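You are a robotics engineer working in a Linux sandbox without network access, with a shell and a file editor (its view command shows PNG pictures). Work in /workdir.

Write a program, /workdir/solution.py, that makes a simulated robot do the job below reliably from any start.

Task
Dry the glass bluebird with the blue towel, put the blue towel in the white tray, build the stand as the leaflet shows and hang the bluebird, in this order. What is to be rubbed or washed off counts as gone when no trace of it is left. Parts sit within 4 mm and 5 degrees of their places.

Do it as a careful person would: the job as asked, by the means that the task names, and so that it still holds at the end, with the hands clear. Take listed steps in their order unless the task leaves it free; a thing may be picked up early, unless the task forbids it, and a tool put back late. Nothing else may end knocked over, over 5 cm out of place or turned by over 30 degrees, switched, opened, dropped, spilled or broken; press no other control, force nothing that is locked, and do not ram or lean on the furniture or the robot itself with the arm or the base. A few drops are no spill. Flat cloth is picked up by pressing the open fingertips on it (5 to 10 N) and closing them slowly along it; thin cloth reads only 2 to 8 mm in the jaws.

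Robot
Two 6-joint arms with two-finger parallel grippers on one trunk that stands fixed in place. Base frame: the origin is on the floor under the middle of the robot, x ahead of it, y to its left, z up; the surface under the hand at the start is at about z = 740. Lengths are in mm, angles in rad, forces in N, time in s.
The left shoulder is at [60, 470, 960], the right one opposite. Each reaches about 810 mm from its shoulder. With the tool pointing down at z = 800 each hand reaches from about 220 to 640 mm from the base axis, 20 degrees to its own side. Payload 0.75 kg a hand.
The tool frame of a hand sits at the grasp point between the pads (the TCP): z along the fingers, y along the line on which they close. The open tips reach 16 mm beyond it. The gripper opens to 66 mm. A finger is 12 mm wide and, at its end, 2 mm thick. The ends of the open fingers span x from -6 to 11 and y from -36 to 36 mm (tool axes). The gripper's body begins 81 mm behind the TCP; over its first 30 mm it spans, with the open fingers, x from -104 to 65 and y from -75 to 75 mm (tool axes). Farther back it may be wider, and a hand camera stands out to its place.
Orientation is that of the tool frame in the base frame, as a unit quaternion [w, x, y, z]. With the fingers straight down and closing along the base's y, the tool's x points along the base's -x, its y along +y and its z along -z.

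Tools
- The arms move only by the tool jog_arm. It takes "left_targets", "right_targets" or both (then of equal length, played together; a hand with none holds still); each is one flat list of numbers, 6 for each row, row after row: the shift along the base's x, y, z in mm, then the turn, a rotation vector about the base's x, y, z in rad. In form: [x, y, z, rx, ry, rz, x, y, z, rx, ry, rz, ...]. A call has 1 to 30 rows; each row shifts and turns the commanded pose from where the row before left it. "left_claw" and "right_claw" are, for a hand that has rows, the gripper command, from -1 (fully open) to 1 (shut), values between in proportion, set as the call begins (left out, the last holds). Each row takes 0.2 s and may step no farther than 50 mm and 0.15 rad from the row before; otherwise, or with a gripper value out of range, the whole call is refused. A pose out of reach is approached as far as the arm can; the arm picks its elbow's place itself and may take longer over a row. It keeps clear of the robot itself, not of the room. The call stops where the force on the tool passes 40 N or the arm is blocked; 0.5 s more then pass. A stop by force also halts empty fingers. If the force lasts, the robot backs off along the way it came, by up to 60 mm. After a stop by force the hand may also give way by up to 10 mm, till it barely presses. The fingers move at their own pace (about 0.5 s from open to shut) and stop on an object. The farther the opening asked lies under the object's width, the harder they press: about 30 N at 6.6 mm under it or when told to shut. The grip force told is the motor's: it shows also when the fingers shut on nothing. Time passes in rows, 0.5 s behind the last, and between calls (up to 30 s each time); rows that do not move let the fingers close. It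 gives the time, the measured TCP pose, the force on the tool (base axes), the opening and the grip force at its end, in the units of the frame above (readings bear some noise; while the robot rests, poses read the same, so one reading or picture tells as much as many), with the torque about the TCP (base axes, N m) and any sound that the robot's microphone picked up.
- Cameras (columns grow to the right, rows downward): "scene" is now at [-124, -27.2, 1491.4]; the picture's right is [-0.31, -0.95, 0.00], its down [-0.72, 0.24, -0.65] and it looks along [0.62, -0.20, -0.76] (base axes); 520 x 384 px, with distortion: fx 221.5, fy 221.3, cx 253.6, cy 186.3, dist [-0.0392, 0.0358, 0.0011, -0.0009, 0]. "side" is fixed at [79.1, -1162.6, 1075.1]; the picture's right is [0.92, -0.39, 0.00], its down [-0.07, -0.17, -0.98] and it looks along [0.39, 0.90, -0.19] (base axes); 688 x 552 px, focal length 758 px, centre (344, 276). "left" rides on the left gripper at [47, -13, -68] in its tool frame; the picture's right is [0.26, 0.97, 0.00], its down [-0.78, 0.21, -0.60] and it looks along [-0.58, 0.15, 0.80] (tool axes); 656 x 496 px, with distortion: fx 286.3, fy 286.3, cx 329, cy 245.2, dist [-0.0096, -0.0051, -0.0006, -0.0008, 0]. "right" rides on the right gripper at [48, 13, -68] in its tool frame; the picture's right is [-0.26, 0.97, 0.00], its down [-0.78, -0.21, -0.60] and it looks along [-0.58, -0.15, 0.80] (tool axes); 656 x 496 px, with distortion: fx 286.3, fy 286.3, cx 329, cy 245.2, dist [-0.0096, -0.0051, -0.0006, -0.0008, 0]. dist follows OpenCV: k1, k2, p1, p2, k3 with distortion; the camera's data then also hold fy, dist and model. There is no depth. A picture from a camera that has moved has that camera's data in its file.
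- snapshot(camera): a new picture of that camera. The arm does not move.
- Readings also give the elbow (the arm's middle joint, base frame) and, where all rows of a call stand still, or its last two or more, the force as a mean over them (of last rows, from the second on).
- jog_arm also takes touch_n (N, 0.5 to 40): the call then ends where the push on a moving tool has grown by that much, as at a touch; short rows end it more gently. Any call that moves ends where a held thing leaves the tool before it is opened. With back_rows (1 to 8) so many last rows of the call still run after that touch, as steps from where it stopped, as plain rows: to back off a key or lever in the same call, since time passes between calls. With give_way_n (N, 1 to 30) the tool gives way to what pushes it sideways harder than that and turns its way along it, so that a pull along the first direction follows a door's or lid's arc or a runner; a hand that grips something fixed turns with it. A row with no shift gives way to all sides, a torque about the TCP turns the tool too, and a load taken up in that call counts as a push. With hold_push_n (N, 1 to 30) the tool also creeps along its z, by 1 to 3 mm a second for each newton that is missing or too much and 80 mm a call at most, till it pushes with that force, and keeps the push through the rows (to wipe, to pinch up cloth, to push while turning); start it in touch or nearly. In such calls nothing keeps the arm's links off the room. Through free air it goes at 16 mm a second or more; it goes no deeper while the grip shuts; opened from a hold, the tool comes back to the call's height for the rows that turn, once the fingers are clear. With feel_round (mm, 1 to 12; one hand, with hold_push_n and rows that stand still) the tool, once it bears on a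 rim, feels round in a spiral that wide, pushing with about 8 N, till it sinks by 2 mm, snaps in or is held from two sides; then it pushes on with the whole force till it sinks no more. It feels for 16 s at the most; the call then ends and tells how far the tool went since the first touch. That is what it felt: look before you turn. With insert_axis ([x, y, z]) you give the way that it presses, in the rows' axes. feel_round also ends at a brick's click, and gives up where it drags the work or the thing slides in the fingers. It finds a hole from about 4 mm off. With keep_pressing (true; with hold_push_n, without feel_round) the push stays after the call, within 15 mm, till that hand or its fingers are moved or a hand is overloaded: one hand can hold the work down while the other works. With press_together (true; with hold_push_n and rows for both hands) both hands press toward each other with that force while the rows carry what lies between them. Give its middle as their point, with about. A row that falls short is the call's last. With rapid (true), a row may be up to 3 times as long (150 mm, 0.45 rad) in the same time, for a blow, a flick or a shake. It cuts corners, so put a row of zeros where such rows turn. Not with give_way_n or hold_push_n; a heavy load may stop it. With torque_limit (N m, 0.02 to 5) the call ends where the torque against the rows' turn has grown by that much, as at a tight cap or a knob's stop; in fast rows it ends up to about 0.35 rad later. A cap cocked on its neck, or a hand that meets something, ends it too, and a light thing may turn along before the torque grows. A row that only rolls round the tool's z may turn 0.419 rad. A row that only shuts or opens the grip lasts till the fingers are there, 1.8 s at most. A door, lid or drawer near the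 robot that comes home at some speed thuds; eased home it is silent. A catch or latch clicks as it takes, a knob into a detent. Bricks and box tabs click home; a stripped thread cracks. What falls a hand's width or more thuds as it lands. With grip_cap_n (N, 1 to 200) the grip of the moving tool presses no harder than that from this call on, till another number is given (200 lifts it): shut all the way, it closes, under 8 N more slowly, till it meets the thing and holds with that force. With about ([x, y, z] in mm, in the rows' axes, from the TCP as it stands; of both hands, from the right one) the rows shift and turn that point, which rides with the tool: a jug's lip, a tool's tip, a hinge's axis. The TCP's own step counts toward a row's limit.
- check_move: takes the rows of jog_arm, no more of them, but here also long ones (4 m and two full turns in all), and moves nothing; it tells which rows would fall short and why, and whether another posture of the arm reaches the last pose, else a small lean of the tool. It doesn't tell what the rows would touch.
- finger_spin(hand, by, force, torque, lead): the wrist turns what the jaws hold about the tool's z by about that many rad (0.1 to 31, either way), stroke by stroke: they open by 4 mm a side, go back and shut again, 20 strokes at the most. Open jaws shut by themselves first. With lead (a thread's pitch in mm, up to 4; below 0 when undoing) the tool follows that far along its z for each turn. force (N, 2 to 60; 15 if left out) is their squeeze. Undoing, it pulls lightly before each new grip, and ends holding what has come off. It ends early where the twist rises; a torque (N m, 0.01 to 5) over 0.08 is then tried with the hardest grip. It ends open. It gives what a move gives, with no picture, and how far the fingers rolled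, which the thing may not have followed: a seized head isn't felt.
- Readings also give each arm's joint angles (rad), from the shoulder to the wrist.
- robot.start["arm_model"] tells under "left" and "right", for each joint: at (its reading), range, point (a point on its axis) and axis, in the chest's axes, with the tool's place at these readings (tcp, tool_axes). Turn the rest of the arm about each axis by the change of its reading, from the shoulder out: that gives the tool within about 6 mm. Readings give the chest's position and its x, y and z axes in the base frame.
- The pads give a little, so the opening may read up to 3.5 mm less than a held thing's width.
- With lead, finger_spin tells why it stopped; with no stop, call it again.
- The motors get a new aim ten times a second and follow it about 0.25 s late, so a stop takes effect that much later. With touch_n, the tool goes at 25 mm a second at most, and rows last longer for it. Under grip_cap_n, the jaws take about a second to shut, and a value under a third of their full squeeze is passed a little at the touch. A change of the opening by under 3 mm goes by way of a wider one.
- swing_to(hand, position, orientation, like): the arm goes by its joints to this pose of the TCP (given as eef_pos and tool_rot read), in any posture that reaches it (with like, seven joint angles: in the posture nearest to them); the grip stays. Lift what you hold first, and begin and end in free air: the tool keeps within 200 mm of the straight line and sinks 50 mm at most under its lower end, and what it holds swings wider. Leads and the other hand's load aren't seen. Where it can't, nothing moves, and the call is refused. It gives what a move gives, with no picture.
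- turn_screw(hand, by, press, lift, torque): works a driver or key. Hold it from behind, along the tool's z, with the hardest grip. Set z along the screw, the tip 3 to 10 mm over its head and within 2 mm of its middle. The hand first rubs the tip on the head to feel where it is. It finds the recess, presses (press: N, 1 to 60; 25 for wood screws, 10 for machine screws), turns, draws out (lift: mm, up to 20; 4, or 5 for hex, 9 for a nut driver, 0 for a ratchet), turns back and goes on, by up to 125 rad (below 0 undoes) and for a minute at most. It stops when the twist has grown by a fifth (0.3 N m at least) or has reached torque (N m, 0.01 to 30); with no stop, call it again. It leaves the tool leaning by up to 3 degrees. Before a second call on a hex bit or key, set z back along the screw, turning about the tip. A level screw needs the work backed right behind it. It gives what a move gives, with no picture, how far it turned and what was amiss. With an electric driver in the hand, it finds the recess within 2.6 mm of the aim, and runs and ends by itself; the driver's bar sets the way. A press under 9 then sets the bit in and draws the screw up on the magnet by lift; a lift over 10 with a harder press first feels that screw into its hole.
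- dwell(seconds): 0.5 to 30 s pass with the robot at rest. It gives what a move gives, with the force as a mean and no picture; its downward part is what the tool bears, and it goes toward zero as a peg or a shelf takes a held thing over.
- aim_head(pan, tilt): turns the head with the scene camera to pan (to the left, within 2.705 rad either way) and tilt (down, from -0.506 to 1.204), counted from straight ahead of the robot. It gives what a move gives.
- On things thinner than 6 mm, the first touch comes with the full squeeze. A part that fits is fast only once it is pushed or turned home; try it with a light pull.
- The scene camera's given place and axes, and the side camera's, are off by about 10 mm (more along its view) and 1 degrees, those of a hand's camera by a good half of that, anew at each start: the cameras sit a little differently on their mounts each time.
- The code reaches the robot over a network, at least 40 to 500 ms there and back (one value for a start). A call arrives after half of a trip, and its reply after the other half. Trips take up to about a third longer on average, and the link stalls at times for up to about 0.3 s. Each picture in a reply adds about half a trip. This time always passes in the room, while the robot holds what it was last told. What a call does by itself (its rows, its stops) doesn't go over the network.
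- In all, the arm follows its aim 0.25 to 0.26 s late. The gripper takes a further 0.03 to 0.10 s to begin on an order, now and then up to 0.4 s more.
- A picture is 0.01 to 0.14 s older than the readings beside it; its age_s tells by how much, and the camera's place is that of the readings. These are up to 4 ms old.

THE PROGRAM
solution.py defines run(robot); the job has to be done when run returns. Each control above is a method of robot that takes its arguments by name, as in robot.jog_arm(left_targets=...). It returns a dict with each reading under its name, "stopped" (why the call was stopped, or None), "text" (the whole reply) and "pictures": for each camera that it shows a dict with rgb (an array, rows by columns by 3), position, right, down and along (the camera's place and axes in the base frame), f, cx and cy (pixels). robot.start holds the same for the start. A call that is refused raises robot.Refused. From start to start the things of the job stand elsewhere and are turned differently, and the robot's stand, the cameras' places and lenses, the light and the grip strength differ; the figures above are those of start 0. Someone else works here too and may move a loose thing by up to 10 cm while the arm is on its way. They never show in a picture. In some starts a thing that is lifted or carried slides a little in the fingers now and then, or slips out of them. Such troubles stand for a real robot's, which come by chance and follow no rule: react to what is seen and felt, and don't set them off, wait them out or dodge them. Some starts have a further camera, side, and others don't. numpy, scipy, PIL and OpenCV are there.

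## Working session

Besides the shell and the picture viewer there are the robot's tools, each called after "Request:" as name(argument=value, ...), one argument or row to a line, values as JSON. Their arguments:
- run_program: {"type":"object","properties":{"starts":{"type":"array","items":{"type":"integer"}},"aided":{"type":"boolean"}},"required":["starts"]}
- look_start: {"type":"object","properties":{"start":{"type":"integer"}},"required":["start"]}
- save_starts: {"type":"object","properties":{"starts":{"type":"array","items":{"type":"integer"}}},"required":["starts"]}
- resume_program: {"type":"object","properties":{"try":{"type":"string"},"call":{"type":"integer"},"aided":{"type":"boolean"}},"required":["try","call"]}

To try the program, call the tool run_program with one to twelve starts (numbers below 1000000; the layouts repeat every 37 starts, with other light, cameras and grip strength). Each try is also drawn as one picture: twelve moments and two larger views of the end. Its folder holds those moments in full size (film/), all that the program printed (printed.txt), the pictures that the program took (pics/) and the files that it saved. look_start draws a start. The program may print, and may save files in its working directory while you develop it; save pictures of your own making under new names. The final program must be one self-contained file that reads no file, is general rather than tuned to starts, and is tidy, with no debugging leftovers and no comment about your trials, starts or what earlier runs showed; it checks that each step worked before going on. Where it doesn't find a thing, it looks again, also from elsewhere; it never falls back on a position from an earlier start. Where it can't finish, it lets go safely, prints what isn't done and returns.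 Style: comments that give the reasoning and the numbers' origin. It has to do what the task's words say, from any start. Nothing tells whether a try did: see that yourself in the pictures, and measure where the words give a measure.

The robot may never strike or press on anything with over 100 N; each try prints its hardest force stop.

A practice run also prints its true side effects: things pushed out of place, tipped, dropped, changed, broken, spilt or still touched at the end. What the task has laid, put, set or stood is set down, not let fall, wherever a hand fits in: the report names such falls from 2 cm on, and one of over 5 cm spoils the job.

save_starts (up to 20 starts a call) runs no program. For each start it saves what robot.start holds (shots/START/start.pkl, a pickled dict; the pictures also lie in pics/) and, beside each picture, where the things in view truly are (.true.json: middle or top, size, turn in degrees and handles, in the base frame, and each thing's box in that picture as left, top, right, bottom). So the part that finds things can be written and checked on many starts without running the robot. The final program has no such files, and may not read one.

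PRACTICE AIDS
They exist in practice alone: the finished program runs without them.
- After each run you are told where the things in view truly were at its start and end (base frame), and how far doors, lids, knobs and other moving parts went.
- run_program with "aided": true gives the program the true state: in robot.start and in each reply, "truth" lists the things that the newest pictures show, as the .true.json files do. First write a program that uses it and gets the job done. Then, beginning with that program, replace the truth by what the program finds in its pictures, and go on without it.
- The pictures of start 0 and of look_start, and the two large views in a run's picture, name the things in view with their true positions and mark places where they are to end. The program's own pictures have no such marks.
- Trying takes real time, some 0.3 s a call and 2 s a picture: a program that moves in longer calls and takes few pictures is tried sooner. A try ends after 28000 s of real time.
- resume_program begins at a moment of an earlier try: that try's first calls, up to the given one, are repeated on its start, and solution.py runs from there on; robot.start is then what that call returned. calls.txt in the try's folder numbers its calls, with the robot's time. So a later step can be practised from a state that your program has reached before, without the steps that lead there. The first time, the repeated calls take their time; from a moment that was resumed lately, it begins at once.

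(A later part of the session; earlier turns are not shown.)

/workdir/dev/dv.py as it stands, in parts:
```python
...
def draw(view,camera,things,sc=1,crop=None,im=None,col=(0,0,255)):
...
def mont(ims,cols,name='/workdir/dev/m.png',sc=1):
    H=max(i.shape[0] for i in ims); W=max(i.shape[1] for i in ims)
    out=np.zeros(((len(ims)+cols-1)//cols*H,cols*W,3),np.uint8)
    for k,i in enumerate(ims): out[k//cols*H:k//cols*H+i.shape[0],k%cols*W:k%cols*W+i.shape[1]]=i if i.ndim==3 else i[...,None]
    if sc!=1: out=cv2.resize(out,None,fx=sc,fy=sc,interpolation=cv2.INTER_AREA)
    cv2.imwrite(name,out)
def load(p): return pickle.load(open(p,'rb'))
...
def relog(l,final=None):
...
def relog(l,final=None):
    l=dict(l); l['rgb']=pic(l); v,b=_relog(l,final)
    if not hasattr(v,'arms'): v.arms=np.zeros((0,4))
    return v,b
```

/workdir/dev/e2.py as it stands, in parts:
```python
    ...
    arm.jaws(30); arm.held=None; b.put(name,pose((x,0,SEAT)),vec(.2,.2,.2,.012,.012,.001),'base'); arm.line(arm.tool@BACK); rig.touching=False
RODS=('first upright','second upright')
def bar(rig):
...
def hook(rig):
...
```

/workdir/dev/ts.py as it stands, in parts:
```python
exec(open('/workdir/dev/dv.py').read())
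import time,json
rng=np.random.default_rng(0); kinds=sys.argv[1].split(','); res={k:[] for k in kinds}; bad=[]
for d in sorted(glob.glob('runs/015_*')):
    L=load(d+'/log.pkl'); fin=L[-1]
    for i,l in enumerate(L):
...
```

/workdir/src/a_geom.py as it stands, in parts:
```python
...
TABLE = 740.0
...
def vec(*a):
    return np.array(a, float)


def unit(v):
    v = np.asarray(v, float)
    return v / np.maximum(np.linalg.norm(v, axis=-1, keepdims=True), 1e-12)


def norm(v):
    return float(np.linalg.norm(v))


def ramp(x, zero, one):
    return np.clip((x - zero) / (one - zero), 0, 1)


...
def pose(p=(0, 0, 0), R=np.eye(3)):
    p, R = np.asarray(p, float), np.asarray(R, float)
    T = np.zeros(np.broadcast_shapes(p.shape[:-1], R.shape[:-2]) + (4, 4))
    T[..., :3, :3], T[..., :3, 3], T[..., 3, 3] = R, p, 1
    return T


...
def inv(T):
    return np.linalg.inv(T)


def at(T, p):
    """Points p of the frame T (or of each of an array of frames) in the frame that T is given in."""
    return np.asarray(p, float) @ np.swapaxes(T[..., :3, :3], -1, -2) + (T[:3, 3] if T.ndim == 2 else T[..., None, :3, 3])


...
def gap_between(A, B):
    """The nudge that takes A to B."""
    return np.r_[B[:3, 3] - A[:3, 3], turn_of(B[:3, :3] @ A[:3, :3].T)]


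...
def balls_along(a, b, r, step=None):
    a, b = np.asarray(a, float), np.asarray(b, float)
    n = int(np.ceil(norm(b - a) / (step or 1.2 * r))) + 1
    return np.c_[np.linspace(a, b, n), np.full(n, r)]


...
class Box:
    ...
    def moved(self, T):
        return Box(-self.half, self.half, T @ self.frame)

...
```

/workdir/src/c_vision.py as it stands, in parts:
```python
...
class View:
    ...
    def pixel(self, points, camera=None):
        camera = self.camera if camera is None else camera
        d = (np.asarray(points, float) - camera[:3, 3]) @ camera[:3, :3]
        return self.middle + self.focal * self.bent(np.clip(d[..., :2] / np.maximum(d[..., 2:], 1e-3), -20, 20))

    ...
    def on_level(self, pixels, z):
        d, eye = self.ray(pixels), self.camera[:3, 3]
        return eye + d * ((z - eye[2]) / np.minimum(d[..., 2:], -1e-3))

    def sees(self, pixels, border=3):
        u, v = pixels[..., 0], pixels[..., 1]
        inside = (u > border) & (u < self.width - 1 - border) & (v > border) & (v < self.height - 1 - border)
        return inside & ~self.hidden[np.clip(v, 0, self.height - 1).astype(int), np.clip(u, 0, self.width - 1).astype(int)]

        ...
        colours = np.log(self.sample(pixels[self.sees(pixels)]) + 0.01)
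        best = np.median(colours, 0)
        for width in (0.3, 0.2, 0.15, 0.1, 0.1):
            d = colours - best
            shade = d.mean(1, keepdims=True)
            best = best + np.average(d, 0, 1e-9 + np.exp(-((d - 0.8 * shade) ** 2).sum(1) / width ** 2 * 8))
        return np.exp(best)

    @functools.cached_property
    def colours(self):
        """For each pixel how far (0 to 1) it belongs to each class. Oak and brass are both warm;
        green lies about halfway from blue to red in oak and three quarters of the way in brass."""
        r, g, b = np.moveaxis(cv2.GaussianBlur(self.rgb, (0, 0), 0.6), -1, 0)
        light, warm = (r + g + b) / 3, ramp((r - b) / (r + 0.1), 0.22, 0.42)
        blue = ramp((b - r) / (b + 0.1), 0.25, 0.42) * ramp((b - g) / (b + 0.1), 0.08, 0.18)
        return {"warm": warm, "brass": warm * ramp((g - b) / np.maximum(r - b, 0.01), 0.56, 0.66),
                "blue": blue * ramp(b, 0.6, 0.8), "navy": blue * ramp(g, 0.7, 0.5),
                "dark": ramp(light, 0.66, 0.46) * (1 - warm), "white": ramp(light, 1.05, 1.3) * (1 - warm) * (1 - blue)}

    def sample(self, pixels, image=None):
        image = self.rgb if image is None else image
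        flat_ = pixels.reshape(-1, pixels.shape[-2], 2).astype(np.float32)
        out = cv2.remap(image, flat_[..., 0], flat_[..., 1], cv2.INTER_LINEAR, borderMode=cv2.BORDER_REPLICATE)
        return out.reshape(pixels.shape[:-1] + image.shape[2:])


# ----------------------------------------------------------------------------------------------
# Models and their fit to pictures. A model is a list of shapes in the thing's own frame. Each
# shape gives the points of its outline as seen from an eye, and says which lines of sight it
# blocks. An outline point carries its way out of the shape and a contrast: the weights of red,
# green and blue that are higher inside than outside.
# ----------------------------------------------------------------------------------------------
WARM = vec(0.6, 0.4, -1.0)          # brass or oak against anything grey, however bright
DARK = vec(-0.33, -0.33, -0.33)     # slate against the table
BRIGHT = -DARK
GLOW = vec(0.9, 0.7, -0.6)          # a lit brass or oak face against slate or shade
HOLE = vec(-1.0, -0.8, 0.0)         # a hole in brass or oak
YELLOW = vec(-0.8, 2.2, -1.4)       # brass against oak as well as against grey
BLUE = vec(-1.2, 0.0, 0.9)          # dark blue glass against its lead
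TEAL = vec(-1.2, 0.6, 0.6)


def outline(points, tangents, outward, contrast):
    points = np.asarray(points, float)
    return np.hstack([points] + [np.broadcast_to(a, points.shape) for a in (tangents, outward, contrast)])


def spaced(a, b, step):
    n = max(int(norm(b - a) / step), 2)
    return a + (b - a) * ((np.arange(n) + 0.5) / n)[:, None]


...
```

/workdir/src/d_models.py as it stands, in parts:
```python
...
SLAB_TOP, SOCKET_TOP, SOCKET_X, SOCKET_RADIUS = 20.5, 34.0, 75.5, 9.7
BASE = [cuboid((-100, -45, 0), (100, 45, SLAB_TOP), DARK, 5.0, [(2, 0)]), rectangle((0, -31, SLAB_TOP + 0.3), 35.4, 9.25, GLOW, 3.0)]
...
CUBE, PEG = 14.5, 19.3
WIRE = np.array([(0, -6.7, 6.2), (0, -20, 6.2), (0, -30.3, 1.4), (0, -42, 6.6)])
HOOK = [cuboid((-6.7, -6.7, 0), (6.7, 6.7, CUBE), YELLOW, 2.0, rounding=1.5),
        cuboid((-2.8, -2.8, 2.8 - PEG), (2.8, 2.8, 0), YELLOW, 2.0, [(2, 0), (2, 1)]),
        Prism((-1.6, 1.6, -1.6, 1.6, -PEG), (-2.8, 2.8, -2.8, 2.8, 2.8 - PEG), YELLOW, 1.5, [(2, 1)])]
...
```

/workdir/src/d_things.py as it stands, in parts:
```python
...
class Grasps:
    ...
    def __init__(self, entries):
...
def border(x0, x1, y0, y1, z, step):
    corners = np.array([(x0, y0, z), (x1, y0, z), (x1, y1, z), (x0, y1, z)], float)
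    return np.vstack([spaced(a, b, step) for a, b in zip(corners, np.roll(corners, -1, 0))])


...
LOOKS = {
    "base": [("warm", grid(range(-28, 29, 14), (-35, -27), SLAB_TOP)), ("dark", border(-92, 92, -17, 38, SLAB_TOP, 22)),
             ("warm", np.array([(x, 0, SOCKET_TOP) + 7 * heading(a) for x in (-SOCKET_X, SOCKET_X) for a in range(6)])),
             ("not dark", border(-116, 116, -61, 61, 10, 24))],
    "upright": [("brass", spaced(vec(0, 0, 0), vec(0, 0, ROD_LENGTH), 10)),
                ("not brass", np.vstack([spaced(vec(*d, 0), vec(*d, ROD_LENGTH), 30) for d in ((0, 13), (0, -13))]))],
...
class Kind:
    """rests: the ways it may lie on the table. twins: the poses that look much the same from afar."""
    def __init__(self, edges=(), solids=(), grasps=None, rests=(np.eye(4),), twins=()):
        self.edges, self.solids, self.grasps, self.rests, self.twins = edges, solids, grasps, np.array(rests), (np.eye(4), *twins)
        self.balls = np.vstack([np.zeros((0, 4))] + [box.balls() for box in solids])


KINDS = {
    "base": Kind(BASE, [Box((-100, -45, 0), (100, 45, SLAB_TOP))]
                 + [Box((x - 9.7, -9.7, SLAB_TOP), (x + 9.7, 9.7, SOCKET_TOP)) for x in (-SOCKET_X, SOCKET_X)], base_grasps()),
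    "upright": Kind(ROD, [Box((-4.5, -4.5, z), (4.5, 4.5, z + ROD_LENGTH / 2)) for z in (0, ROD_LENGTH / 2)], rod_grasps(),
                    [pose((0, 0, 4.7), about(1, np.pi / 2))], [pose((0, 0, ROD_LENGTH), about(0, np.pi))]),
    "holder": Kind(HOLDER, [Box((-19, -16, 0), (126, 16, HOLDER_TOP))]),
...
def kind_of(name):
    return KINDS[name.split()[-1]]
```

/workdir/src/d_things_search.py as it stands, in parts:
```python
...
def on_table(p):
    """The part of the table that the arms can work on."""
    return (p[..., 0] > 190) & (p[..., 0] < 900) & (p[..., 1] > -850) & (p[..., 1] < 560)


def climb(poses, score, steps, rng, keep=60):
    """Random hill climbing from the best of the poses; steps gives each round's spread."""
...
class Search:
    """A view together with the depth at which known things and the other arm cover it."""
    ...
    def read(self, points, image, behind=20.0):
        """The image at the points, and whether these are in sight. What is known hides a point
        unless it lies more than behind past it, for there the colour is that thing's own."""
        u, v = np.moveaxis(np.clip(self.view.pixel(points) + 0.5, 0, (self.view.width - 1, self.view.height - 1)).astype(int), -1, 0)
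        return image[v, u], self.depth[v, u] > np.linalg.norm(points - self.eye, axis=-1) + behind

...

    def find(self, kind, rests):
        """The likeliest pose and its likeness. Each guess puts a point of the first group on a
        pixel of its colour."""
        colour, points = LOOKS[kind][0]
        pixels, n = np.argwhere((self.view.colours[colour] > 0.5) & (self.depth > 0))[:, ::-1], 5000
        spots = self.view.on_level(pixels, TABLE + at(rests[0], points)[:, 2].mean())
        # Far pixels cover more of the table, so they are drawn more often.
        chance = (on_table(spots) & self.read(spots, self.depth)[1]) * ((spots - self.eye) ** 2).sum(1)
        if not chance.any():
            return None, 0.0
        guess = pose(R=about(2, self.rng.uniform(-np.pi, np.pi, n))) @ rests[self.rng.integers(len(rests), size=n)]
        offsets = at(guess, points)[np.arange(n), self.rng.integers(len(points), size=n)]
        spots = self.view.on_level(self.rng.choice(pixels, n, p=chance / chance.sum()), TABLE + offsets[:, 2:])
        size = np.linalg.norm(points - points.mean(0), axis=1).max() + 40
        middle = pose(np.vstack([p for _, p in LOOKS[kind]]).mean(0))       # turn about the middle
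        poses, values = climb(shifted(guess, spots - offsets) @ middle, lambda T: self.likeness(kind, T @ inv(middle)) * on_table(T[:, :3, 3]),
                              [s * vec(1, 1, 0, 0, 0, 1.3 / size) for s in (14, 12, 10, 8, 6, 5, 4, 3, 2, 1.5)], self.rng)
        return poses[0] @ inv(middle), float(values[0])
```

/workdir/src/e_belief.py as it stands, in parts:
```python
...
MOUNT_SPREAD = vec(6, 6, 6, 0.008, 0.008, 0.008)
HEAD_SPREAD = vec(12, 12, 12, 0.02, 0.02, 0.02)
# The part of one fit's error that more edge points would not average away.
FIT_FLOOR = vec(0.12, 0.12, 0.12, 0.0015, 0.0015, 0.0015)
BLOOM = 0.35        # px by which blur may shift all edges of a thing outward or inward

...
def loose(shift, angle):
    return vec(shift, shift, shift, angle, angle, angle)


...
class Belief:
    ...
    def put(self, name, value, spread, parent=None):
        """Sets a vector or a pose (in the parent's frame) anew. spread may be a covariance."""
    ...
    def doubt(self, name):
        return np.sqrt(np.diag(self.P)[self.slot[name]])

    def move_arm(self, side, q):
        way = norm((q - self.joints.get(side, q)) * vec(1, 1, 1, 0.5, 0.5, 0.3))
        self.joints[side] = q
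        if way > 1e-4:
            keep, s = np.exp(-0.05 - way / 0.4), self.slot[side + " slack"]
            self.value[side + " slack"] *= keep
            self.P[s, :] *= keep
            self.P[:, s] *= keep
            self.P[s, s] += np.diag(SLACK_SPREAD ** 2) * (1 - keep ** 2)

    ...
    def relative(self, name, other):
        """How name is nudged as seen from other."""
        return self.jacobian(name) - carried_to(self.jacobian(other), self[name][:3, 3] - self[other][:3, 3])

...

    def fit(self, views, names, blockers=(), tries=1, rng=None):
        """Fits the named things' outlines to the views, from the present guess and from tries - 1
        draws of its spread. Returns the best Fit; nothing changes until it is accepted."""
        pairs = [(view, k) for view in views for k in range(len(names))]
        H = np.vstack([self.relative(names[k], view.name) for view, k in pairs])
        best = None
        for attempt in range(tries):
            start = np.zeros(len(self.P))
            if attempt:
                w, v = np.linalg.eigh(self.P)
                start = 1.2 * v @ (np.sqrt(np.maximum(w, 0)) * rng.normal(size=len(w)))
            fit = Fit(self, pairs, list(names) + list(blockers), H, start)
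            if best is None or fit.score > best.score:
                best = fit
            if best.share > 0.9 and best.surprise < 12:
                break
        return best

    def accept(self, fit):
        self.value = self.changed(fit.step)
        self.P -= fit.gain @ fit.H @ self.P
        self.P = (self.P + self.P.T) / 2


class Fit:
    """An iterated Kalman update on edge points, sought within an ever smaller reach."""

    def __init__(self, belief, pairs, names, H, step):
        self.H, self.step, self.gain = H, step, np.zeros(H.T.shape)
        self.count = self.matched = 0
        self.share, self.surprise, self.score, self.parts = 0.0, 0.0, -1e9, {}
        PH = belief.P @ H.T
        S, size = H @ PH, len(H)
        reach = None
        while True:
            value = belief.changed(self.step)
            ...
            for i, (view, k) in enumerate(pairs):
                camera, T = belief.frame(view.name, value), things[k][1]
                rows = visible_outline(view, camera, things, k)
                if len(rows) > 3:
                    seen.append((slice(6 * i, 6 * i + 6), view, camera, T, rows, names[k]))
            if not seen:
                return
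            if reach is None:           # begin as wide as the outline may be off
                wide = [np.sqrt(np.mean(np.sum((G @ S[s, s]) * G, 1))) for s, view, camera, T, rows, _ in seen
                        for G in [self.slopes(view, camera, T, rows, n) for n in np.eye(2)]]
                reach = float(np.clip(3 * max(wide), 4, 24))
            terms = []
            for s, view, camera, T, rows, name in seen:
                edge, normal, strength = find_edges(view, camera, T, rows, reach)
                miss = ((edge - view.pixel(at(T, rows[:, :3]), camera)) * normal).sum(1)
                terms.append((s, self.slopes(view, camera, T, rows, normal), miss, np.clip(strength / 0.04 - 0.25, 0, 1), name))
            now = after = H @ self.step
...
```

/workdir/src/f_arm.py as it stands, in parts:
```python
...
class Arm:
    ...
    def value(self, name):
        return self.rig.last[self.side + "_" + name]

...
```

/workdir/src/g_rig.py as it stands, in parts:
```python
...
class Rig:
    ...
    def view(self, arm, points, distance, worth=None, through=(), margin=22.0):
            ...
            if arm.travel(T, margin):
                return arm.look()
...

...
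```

View /workdir/dev/m.png

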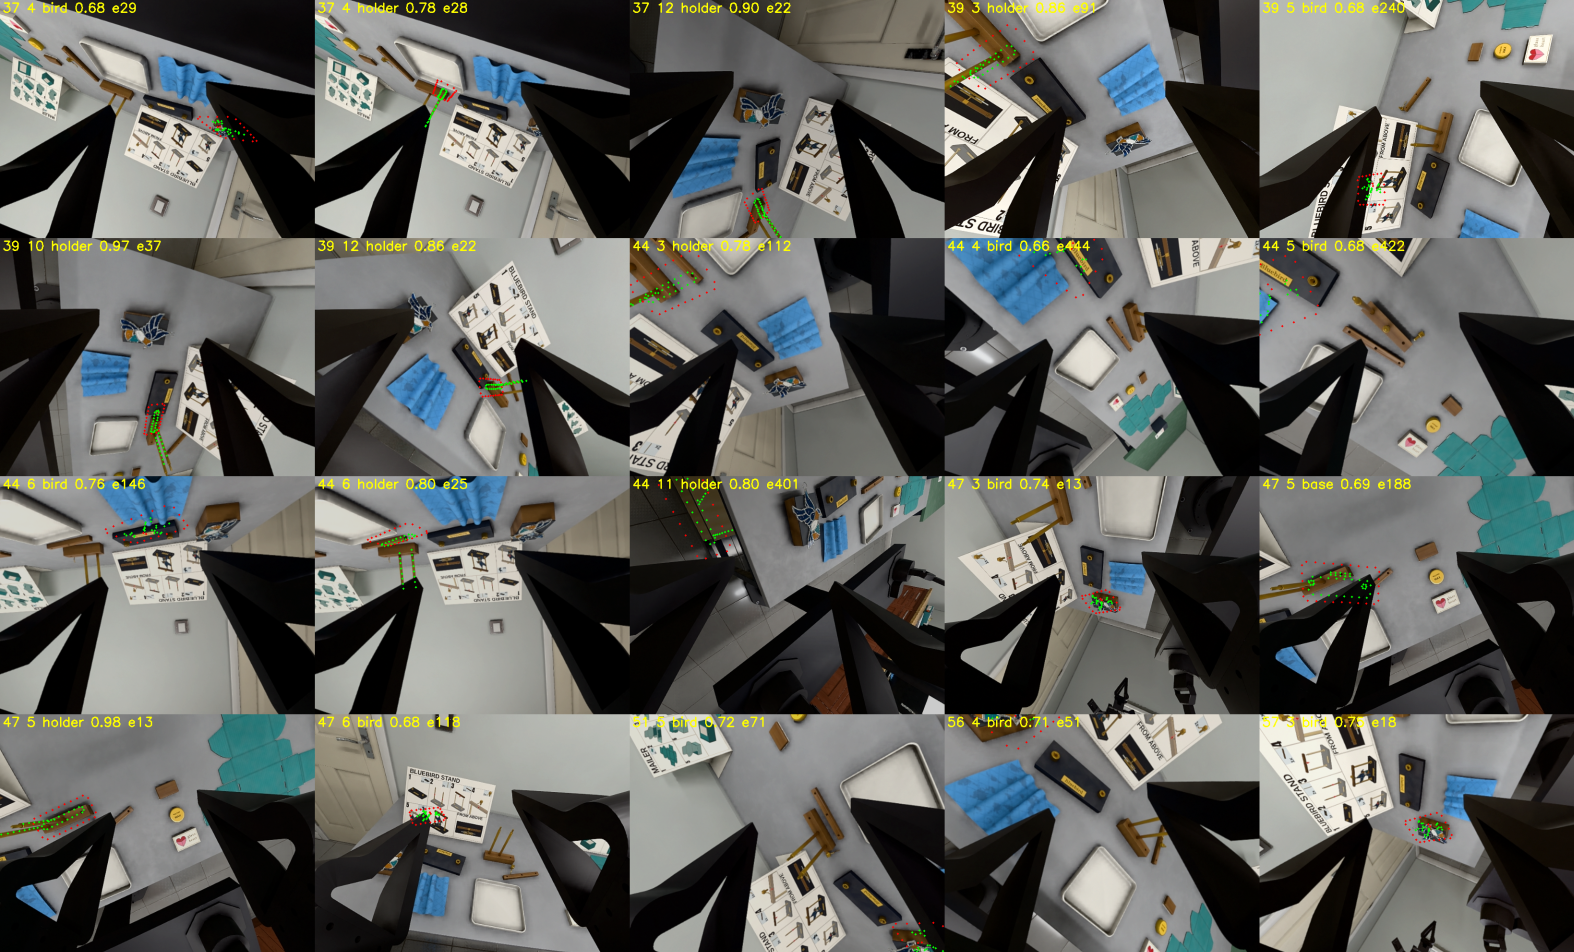

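```bash
cd /workdir && python3 - <<'E'
s=open('src/d_things_search.py').read()
s=s.replace('''    def find(self, kind, rests):''','''    def in_sight(self, kind, T):
        return min(self.read(at(T, points), self.depth)[1].mean() for _, points in LOOKS[kind][:2])

    def find(self, kind, rests):''')
s=s.replace('''        # Far pixels cover more of the table, so they are drawn more often.
        chance = (on_table(spots) & self.read(spots, self.depth)[1]) * ((spots - self.eye) ** 2).sum(1)
''','''        # Far pixels cover more of the table, so they are drawn more often; flat views mislead.
        steep = unit(self.eye - spots)[:, 2] > (0.2 if kind == "leaflet" else 0.5)
        chance = (steep & on_table(spots) & self.read(spots, self.depth)[1]) * ((spots - self.eye) ** 2).sum(1)
''')
s+='''
    @functools.cached_property
    def off_brass(self):
        """How many pixels each pixel lies outside (below 0: inside) the brass, glints filled in."""
        brass = ndimage.binary_fill_holes(self.view.colours["brass"] > 0.4)
        return np.where(brass, 0.5 - ndimage.distance_transform_edt(brass), ndimage.distance_transform_edt(~brass) - 0.5)

    def lumps(self):
        """The places of brass lumps as thick as the hook's cube, the likeliest first."""
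        thick = -self.off_brass
        pixels = np.argwhere((thick > 1.4) & (thick == ndimage.maximum_filter(thick, 15)))[:, ::-1]
        spots = self.view.on_level(pixels, TABLE + 16)
        radius = thick[pixels[:, 1], pixels[:, 0]] * ((spots - self.eye) @ self.view.camera[:3, 2]) / self.view.focal[0]
        keep = on_table(spots) & self.read(spots, thick, 0)[1] & (radius > 4.0) & (radius < 11.5) & (unit(self.eye - spots)[:, 2] > 0.4)
        return spots[keep][np.argsort(np.abs(radius[keep] - 7.5))]

    def hook_misfit(self, lump):
        """A function of hook poses: by how many mm, on average, the hook sticks out of the brass
        and the brass about the lump out of the hook."""
        scale = (lump - self.eye) @ self.view.camera[:3, 2] / self.view.focal[0]
        pixels = np.argwhere((self.off_brass < 0) & (self.depth > norm(lump - self.eye) + 30))[:, ::-1]
        pixels = pixels[np.linalg.norm(pixels - self.view.pixel(lump), axis=1) * scale < 55]
        pixels = self.rng.permutation(pixels)[:70].astype(np.float32)

        def misfit(poses):
            centres = at(poses, HOOK_BALLS[:, :3])
            off, seen = self.read(centres, self.off_brass, 0)
            out = np.where(seen, np.clip(off * scale + 0.8 * HOOK_BALLS[:, 3], 0, 8), 1.5).mean(1)
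            if not len(pixels):
                return out + 8
            apart = np.linalg.norm(self.view.pixel(centres).astype(np.float32)[:, None] - pixels[:, None], axis=-1)
            return out + np.clip((apart * scale - HOOK_BALLS[:, 3]).min(-1), 0, 6).mean(1)
        return misfit


# About the middle of its cube.
HOOK_MIDDLE = pose((0, 0, CUBE / 2))
HOOK_BALLS = np.vstack([[(0, 0, CUBE / 2, 7)], [(x, y, CUBE / 2 + z, 3.5) for x in (-3.6, 3.6) for y in (-3.6, 3.6) for z in (-4, 4)],
                        balls_along((0, 0, -3), (0, 0, -16.5), 3.0), *[balls_along(a, b, 1.2, 4.5)[1:] for a, b in zip(WIRE, WIRE[1:])]])
HOOK_BALLS[:, 2] -= CUBE / 2


def find_hook(searches, near, rng):
    """The pose in which the hook best explains the brass in all the views, and its misfit. It may
    lie, stand or lean in any way, so all turns are tried about each lump and at several heights."""
    last = searches[-1]
    lumps = [p for p in last.lumps() if norm(p - near) < 70][:3]
    best = (None, np.inf)
    for lump in lumps:
        misfits = [search.hook_misfit(lump) for search in searches]
        line = last.view.on_level(last.view.pixel(lump), TABLE + np.arange(5.0, 60.0)[:, None])
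        centre = line[np.argmin(sum(np.where(*s.read(line, s.off_brass, 0)[::-1], 0) for s in searches))]

        def score(poses):
            sunk = np.clip(TABLE - 1.5 - (at(poses, HOOK_BALLS[:, :3])[..., 2] - HOOK_BALLS[:, 3]).min(1), 0, None)
            return -sum(misfit(poses) for misfit in misfits) / len(misfits) - 0.1 * sunk

        poses, values = climb(pose(centre, Rotation.random(2000, rng).as_matrix()), score,
                              [s * vec(1, 1, 1, 0.08, 0.08, 0.08) for s in (2.5, 2.5, 2, 2, 1.5, 1.5, 1, 1, 0.7, 0.7, 0.5, 0.4, 0.3)], rng)
        if -values[0] < best[1]:
            best = (poses[0] @ inv(HOOK_MIDDLE), float(-values[0]))
    return best
'''
open('src/d_things_search.py','w').write(s)

s=open('src/d_things.py').read()
s=s.replace('''"base": Kind(BASE, [Box((-100, -45, 0), (100, 45, SLAB_TOP))]''','''"base": Kind(BASE, [Box((-100, -45, 0), (100, 45, SLAB_TOP)), Box((-36, -41, 19), (36, -21, 21))]''')
open('src/d_things.py','w').write(s)

s=open('src/e_belief.py').read()
old=s[s.index('    def fit(self, views'):s.index('    def accept(self')]
new='''    def fit(self, views, names, blockers=(), tries=1, rng=None, found=None):
        """Fits the named things' outlines to the views, from the present guess (or from where a
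        search has found the first thing) and from tries - 1 draws about it. Returns the best Fit;
        nothing changes until it is accepted."""
        pairs = [(view, k) for view in views for k in range(len(names))]
        H = np.vstack([self.relative(names[k], view.name) for view, k in pairs])
        first, P, best = np.zeros(len(self.P)), self.P, None
        if found is not None:
            gain = P @ H[:6].T @ np.linalg.inv(H[:6] @ P @ H[:6].T + np.diag(FOUND_SPREAD ** 2))
            first, P = gain @ gap_between(self[names[0]], found), P - gain @ H[:6] @ P
        for attempt in range(tries):
            start = first
            if attempt:
                w, v = np.linalg.eigh(P)
                start = first + 1.2 * v @ (np.sqrt(np.maximum(w, 0)) * rng.normal(size=len(w)))
            fit = Fit(self, pairs, list(names) + list(blockers), H, start, H @ P @ H.T)
            if best is None or fit.score > best.score:
                best = fit
            if best.share > 0.9 and best.surprise < 12:
                break
        return best

    def state(self):
        return dict(self.value), dict(self.slot), dict(self.parent), self.P.copy()

    def restore(self, state):
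        self.value, self.slot, self.parent, self.P = dict(state[0]), dict(state[1]), dict(state[2]), state[3].copy()

'''
s=s.replace(old,new)
s=s.replace('def __init__(self, belief, pairs, names, H, step):','def __init__(self, belief, pairs, names, H, step, doubt):')
s=s.replace('np.sum((G @ S[s, s]) * G, 1)','np.sum((G @ doubt[s, s]) * G, 1)')
s=s.replace('''BLOOM = 0.35 ''','''FOUND_SPREAD = vec(3, 3, 3, 0.05, 0.05, 0.03)       # of a pose that a search gives
BLOOM = 0.35 ''')
s=s.replace('''            self.value[side + " slack"] *= keep''','''            self.value[side + " slack"] = keep * self.value[side + " slack"]''')
s=s.replace('''HEAD_SPREAD = vec(12, 12, 12, 0.02, 0.02, 0.02)
''','')
open('src/e_belief.py','w').write(s)
E
cat > dev/th.py <<'E'
exec(open('/workdir/dev/dv.py').read())
import time,json
rng=np.random.default_rng(0); ims=[]
def covers(b): return [bx.moved(b[n]) for n in ('first upright','second upright','bird','block','leaflet') for bx in kind_of(n).solids]+[bx.moved(b['base']) for bx in KINDS['base'].solids[1:]]
for d in sorted(glob.glob('runs/015_*')):
    L=load(d+'/log.pkl'); S=[]; out=[]
    for i,l in enumerate(L):
        if l['name'] not in('survey','hook') or not l['fits']: continue
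        v,b=relog(l); v.rgb=np.minimum(v.rgb,v.rgb.max((0,1)).min()); v.camera=l['fits'][-1]['camera']
        s=Search(v,covers(b),rng); c=at(b['hook'],(0,0,7))
        if l['name']=='survey':
            lu=s.lumps(); e=np.linalg.norm((lu-c)[:,:2],axis=1); out.append('%s%d/%d'%('' if v.sees(v.pixel(c)) else '-',np.argmax(e<35) if (e<35).any() else -1,len(lu)))
        else: S.append((s,b,l))
    print(d[-2:],' '.join(out),end=' | ')
    for pair in ((0,1),(1,2),(2,3)):
        t0=time.time(); T,m=find_hook([S[k][0] for k in pair],c,rng); s,b,l=S[pair[1]]; v=s.view
        if T is None: print('none',end=' '); continue
        g=gap_between(b['hook'],T); tru=b['hook']
        b.put('hook',T,loose(1.5,.08)); f=b.fit([v],['hook'],['bar','holder'],3,rng); b.accept(f); g2=gap_between(tru,b['hook'])
        print('m%.2f e%.1f/%.0f s%.2f e%.1f/%.0f'%(m,norm(g[:3]),57*norm(g[3:]),f.share,norm(g2[:3]),57*norm(g2[3:])),end=';  ')
        u=v.pixel(at(T,(0,-15,0))).astype(int); im=cv2.copyMakeBorder(draw(v,b[v.name],[(HOOK,b['hook'])],col=(255,0,0)),100,100,100,100,0)
        ims.append(cv2.putText(im[u[1]+15:u[1]+185,u[0]+15:u[0]+185].copy(),d[-2:],(3,15),0,.5,(0,0,255),1))
    print('%.1fs'%(time.time()-t0))
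mont(ims,9)
E
python3 dev/th.py
```

```text
37 --1/0 -1/0 0/2 0/2 -1/0 --1/0 --1/0 | m1.56 e26.0/100 s0.98 e26.4/104;  m1.72 e27.9/101 s0.91 e28.0/104;  m0.31 e26.9/102 s0.95 e26.5/103;  4.7s
39 --1/0 --1/0 -1/0 0/1 -1/0 --1/0 -1/0 | m1.61 e2.1/1 s0.91 e1.4/1;  none m0.94 e2.8/7 s0.89 e2.4/2;  1.6sTraceback (most recent call last):
  File "/workdir/dev/th.py", line 10, in <module>
    s=Search(v,covers(b),rng); c=at(b['hook'],(0,0,7))
                                    ~^^^^^^^^
  File "SRC", line 991, in __getitem__
  File "SRC", line 996, in frame
KeyError: 'hook'
```

View /workdir/dev/m.png

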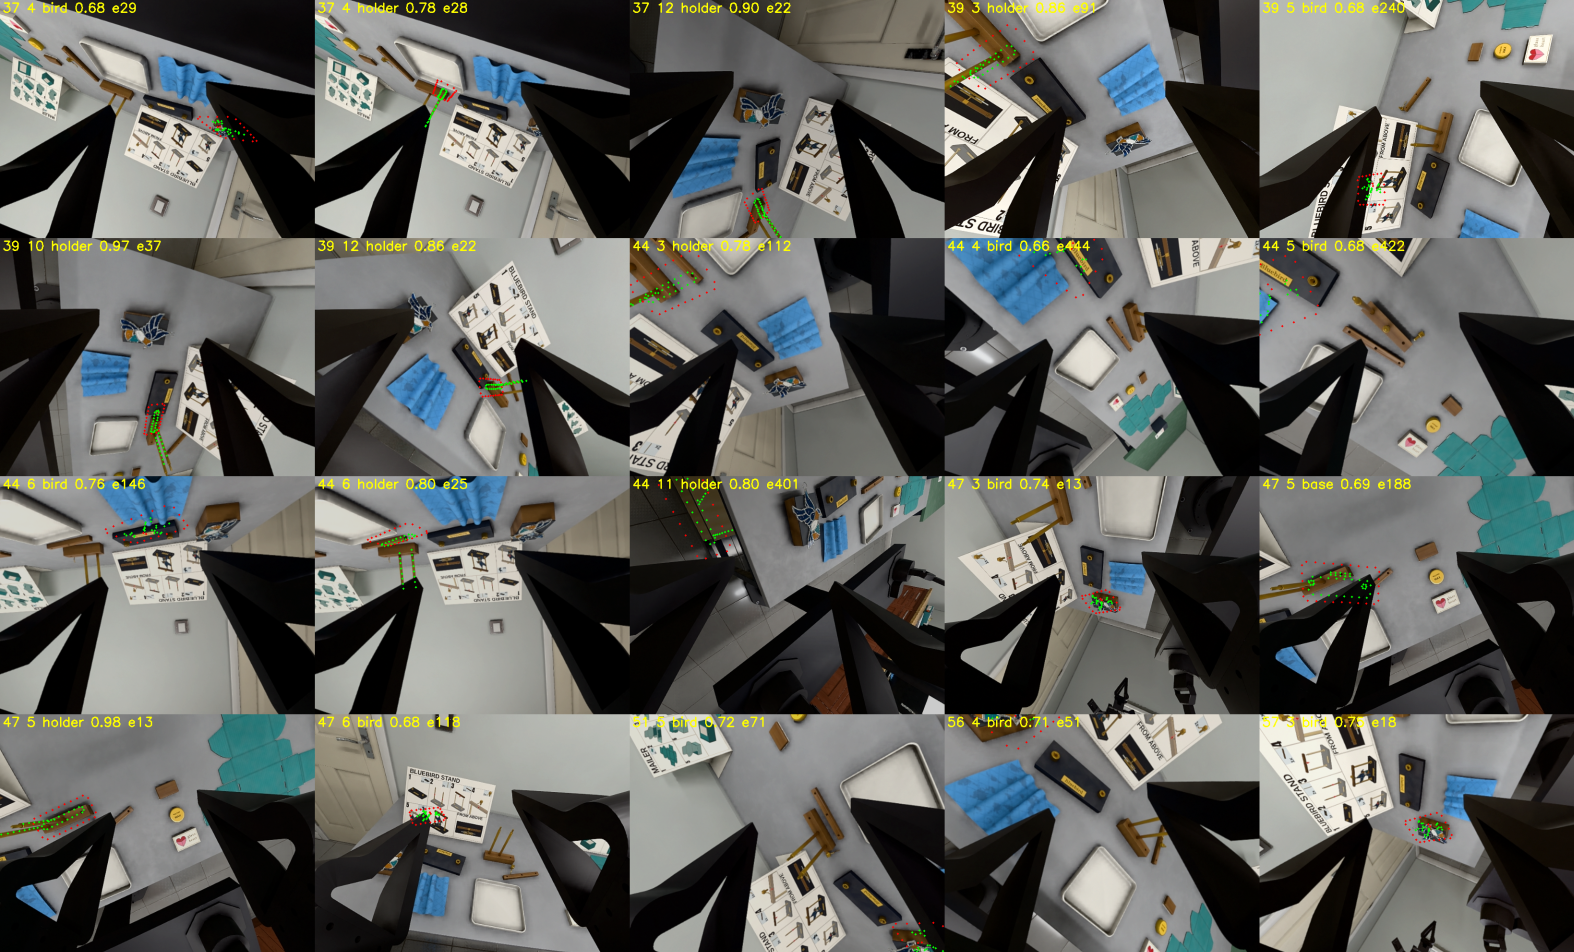

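```bash
cd /workdir && sed -i "s/c=at(b\['hook'\],(0,0,7))/c=at(L[-1]['value']['hook'],(0,0,7))/" dev/th.py && python3 dev/th.py
```

```text
37 --1/0 -1/0 0/2 0/2 -1/0 --1/0 --1/0 | m1.56 e26.0/100 s0.98 e26.4/104;  m1.72 e27.9/101 s0.91 e28.0/104;  m0.31 e26.9/102 s0.95 e26.5/103;  4.5s
39 --1/0 --1/0 -1/0 0/1 -1/0 --1/0 -1/0 | m1.61 e2.1/1 s0.91 e1.4/1;  none m0.94 e2.8/7 s0.89 e2.4/2;  1.4s
44 --1/0 --1/0 0/1 -1/0 -1/0 --1/1 -1/0 | m0.20 e4.1/121 s0.87 e3.9/123;  m0.30 e4.0/123 s0.66 e4.1/128;  m0.15 e4.6/121 s0.96 e3.4/122;  1.5s
47 --1/0 0/1 --1/0 0/1 0/1 --1/0 0/1 | none m1.16 e13.5/8 s0.56 e13.4/5;  none 0.0s
51 --1/0 0/2 0/3 0/3 0/1 0/1 --1/0 | m0.19 e1.9/3 s0.95 e1.7/1;  m0.23 e2.8/3 s0.94 e1.5/2;  m0.29 e2.7/4 s0.84 e2.5/2;  1.6s
56 --1/0 0/2 0/1 0/1 -1/0 --1/0 0/1 | m0.58 e26.5/136 s0.88 e25.6/140;  none m0.52 e27.4/135 s0.92 e28.2/138;  4.5s
57 --1/0 0/2 0/4 0/2 --1/0 --1/0 0/1 | m0.80 e1.6/3 s0.89 e3.0/2;  m0.93 e1.7/2 s0.98 e3.0/2;  none 0.0s
58 0/2 2/4 0/1 7/10 0/4 0/2 0/1 | m0.22 e0.9/0 s0.91 e0.4/1;  m0.24 e1.0/3 s0.93 e1.3/2;  m0.21 e1.5/1 s0.90 e1.1/1;  1.6s
61 --1/0 -1/0 0/3 -1/0 0/2 --1/4 -1/0 | none none m1.66 e3.0/3 s0.91 e2.4/1;  1.6s
63 --1/0 0/2 0/1 0/1 0/3 --1/0 --1/25 | m0.33 e3.0/3 s0.88 e2.4/3;  m0.19 e2.7/2 s0.96 e3.3/1;  none 0.0s
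68 0/1 65/68 0/2 0/4 0/2 0/1 0/1 | m0.38 e2.3/4 s0.94 e1.9/1;  none m1.59 e3.3/3 s0.89 e3.0/2;  1.7s
70 --1/0 0/2 1/2 0/1 0/2 0/1 0/4 | m1.71 e28.5/131 s0.89 e27.9/133;  m1.98 e28.5/132 s0.88 e28.3/133;  m2.31 e29.6/136 s0.85 e29.8/134;  1.7s
```

View /workdir/dev/m.png

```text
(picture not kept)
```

```bash
cd /workdir && cat > dev/tc.py <<'E'
exec(open('/workdir/dev/dv.py').read())
ims=[]; br=[]; oak=[]
for d in sorted(glob.glob('runs/015_*')):
    L=load(d+'/log.pkl')
    for l in L:
        if l['name']=='hook':
            v,b=relog(l); v.rgb=np.minimum(v.rgb,v.rgb.max((0,1)).min()); v.camera=l['fits'][-1]['camera']; u=v.pixel(at(b['hook'],(0,-18,-1))).astype(int)
            im=cv2.copyMakeBorder((np.dstack([v.colours['brass']*0,v.colours['brass'],v.colours['warm']])*255).astype(np.uint8),100,100,100,100,0)
            ims.append(cv2.putText(im[u[1]:u[1]+200,u[0]:u[0]+200].copy(),d[-2:],(3,15),0,.5,(255,255,255),1))
        if l['name']=='survey' and l['fits']:
            v,b=relog(l); v.camera=l['fits'][-1]['camera']
            p=v.pixel(at(b['holder'],border(-10,118,-8,8,20,6))); c=v.sample(p)[v.sees(p,8)]; oak+=list(c)
            for r in ('first upright','second upright'):
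                p=v.pixel(at(b[r],spaced(vec(0,0,60),vec(0,0,180),6))); br+=list(v.sample(p)[v.sees(p,8)])
mont(ims,12,sc=.65)
for n,c in (('oak',np.array(oak)),('brass',np.array(br))):
    c=c[(c[:,0]-c[:,2])/(c[:,0]+.1)>.35]
    for lo,hi in ((0,.35),(.35,.5),(.5,.7),(.7,1),(1,3)):
        k=c[(c[:,0]>lo)&(c[:,0]<=hi)]
        if len(k)>10: print(n,lo,hi,len(k),'h',np.percentile((k[:,1]-k[:,2])/(k[:,0]-k[:,2]),[2,10,50,90,98]),'g/r',np.percentile(k[:,1]/k[:,0],[2,10,50,90,98]),'b/r',np.percentile(k[:,2]/k[:,0],[10,50,90]))
E
python3 dev/tc.py
```

```text
oak 0 0.35 25 h [0.35 0.41 0.52 0.56 0.58] g/r [0.35 0.41 0.56 0.62 0.63] b/r [0.   0.08 0.15]
oak 0.35 0.5 173 h [0.44 0.49 0.54 0.58 0.59] g/r [0.45 0.5  0.58 0.64 0.65] b/r [0.   0.06 0.18]
oak 0.5 0.7 1247 h [0.51 0.52 0.55 0.58 0.59] g/r [0.58 0.63 0.66 0.69 0.71] b/r [0.16 0.25 0.32]
oak 0.7 1 1580 h [0.49 0.52 0.54 0.57 0.58] g/r [0.64 0.66 0.68 0.71 0.75] b/r [0.24 0.3  0.37]
brass 0.5 0.7 542 h [0.52 0.57 0.66 0.71 0.73] g/r [0.6  0.63 0.72 0.76 0.77] b/r [0.05 0.15 0.28]
brass 0.7 1 1763 h [0.6  0.65 0.71 0.73 0.74] g/r [0.66 0.7  0.75 0.77 0.79] b/r [0.05 0.12 0.3 ]
brass 1 3 20 h [0.68 0.7  0.72 0.73 0.74] g/r [0.74 0.75 0.76 0.8  0.82] b/r [0.07 0.14 0.31]
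```

View /workdir/dev/m.png

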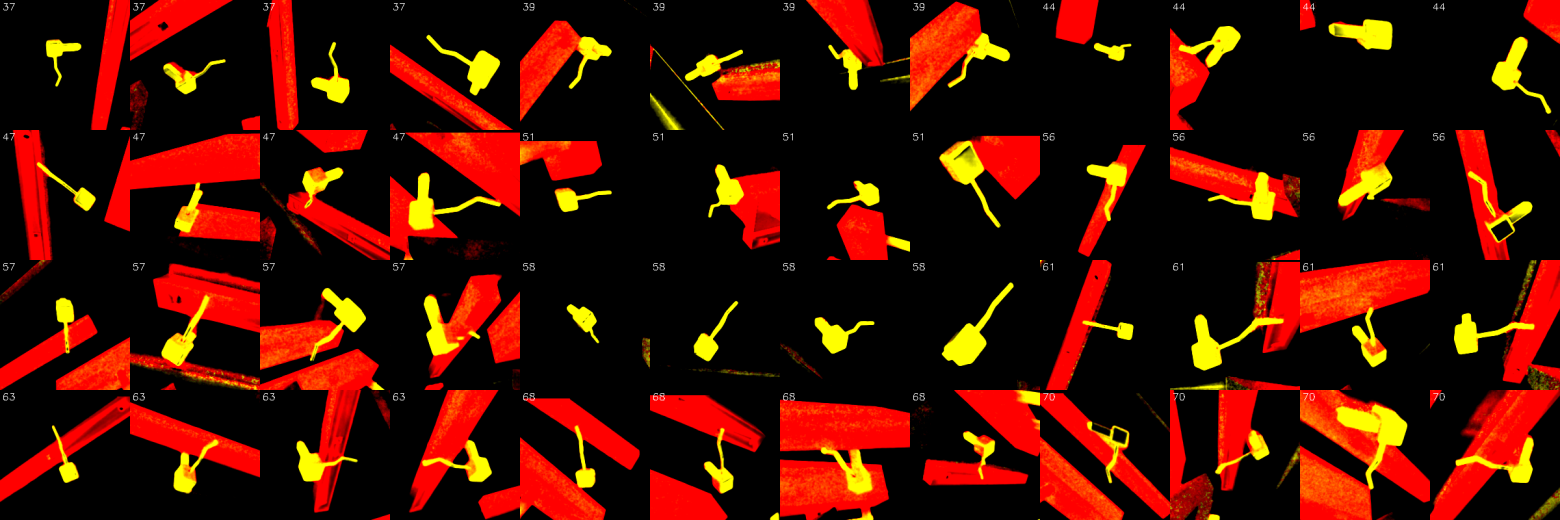

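```bash
cd /workdir && python3 - <<'E'
s=open('src/c_vision.py').read()
s=s.replace('''"brass": warm * ramp((g - b) / np.maximum(r - b, 0.01), 0.56, 0.66),''','''"brass": warm * ramp((g - b) / np.maximum(r - b, 0.01), 0.58, 0.67) * ramp(r, 0.25, 0.4),''')
open('src/c_vision.py','w').write(s)
s=open('src/d_things_search.py').read()
s=s.replace('''        brass = ndimage.binary_fill_holes(self.view.colours["brass"] > 0.4)
''','''        brass = ndimage.binary_fill_holes(cv2.GaussianBlur(self.view.colours["brass"], (0, 0), 0.7) > 0.42)
''')
s=s.replace("def lumps(self):","def lumps(self, slack=0.0):")
s=s.replace("(radius > 4.0) & (radius < 11.5) & (unit(self.eye - spots)[:, 2] > 0.4)","(np.abs(radius - 8) < 3.5 + slack) & (unit(self.eye - spots)[:, 2] > 0.3)")
s=s.replace('''    last = searches[-1]
    lumps = [p for p in last.lumps() if norm(p - near) < 70][:3]
''','''    last = max(searches, key=lambda search: unit(search.eye - near)[2])       # the steepest view
    lumps = [p for p in last.lumps(2.0) if norm(p - near) < 70][:3]
''')
s=s.replace("np.argsort(np.abs(radius[keep] - 7.5))","np.argsort(np.abs(radius[keep] - 8))")
open('src/d_things_search.py','w').write(s)
E
python3 dev/th.py | sed 's/ e[0-9.]*\/[0-9]*//g'; grep -n "wipe" -A14 dev/e1.py | head -50; python3 - <<'E'
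exec(open('/workdir/dev/dv.py').read())
for r in ('009_start4','010_start5','010_start12'):
    print(r,[l['name'] for l in load('/workdir/runs/%s/log.pkl'%r)])
E
```

```text
37 --1/0 -1/0 0/2 0/2 0/2 --1/0 --1/0 | m1.58 s0.98;  m1.85 s0.88;  m0.16 s0.95;  2.9s
39 --1/0 --1/0 -1/0 0/1 -1/0 --1/0 -1/0 | m0.46 s0.93;  m0.60 s0.92;  m0.76 s0.87;  2.9s
44 --1/0 --1/0 0/1 -1/0 -1/0 --1/59 -1/0 | m0.12 s0.87;  m0.08 s0.66;  m0.23 s0.96;  2.9s
47 --1/0 0/4 --1/0 0/5 0/1 --1/0 0/1 | m1.37 s0.41;  m1.30 s0.89;  m1.74 s0.82;  3.1s
51 --1/0 0/2 0/2 0/2 0/1 0/1 --1/0 | m0.24 s0.96;  m0.31 s0.94;  m0.24 s0.82;  1.2s
56 --1/0 0/1 0/4 0/1 -1/0 --1/0 0/1 | m0.24 s0.87;  m0.21 s0.84;  m0.34 s0.92;  3.1s
57 --1/0 0/1 0/3 0/1 --1/0 --1/0 0/1 | m0.26 s0.88;  m0.69 s0.98;  m0.99 s0.79;  3.3s
58 0/2 0/24 0/1 0/5 0/1 0/1 0/1 | m0.16 s0.88;  m0.23 s0.93;  m0.24 s0.90;  2.3s
61 --1/0 -1/0 0/2 -1/0 0/2 --1/4 -1/0 | m0.32 s0.93;  m0.90 s0.91;  m0.73 s0.92;  1.0s
63 --1/0 0/4 0/1 0/1 0/1 --1/0 --1/28 | m0.46 s0.89;  m0.40 s0.96;  m0.24 s0.85;  2.2s
68 0/2 81/98 0/1 0/4 0/3 0/1 0/2 | m0.46 s0.94;  m1.00 s0.82;  m1.24 s0.88;  3.1s
70 --1/0 0/1 0/1 -1/0 0/1 -1/0 0/2 | m0.91 s0.88;  m0.39 s0.88;  m0.29 s0.87;  2.2s
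009_start4 ['fing', 'fing', 'cal', 'cal', 'cal', 'cal', 'cal', 'fing', 'fing', 'cal', 'cal', 'cal', 'cal', 'cal', 'bird', 'bird', 'bird', 'bird', 'bird', 'bird', 'birdclose', 'birdclose', 'birdclose', 'birdclose', 'base', 'hook', 'hook', 'hook', 'hook', 'hook', 'hook', 'hook', 'hook', 'bar', 'bar', 'bar', 'rods', 'rods', 'rods', 'rods', 'rods', 'rods', 'tray', 'tray', 'base']
010_start5 ['fing', 'fing', 'cal', 'cal', 'cal', 'fing', 'fing', 'cal', 'cal', 'cal', 'bird', 'towel', 'obs', 'obs', 'obs', 'obs', 'held', 'obs', 'obs', 'obs', 'obs', 'obs', 'obs', 'obs', 'obs', 'after', 'after']
010_start12 ['fing', 'fing', 'cal', 'cal', 'cal', 'fing', 'fing', 'cal', 'cal', 'cal', 'bird', 'towel', 'obs', 'obs', 'obs', 'obs', 'held', 'obs', 'obs', 'obs', 'obs', 'obs', 'obs', 'obs', 'obs', 'after', 'after']
```

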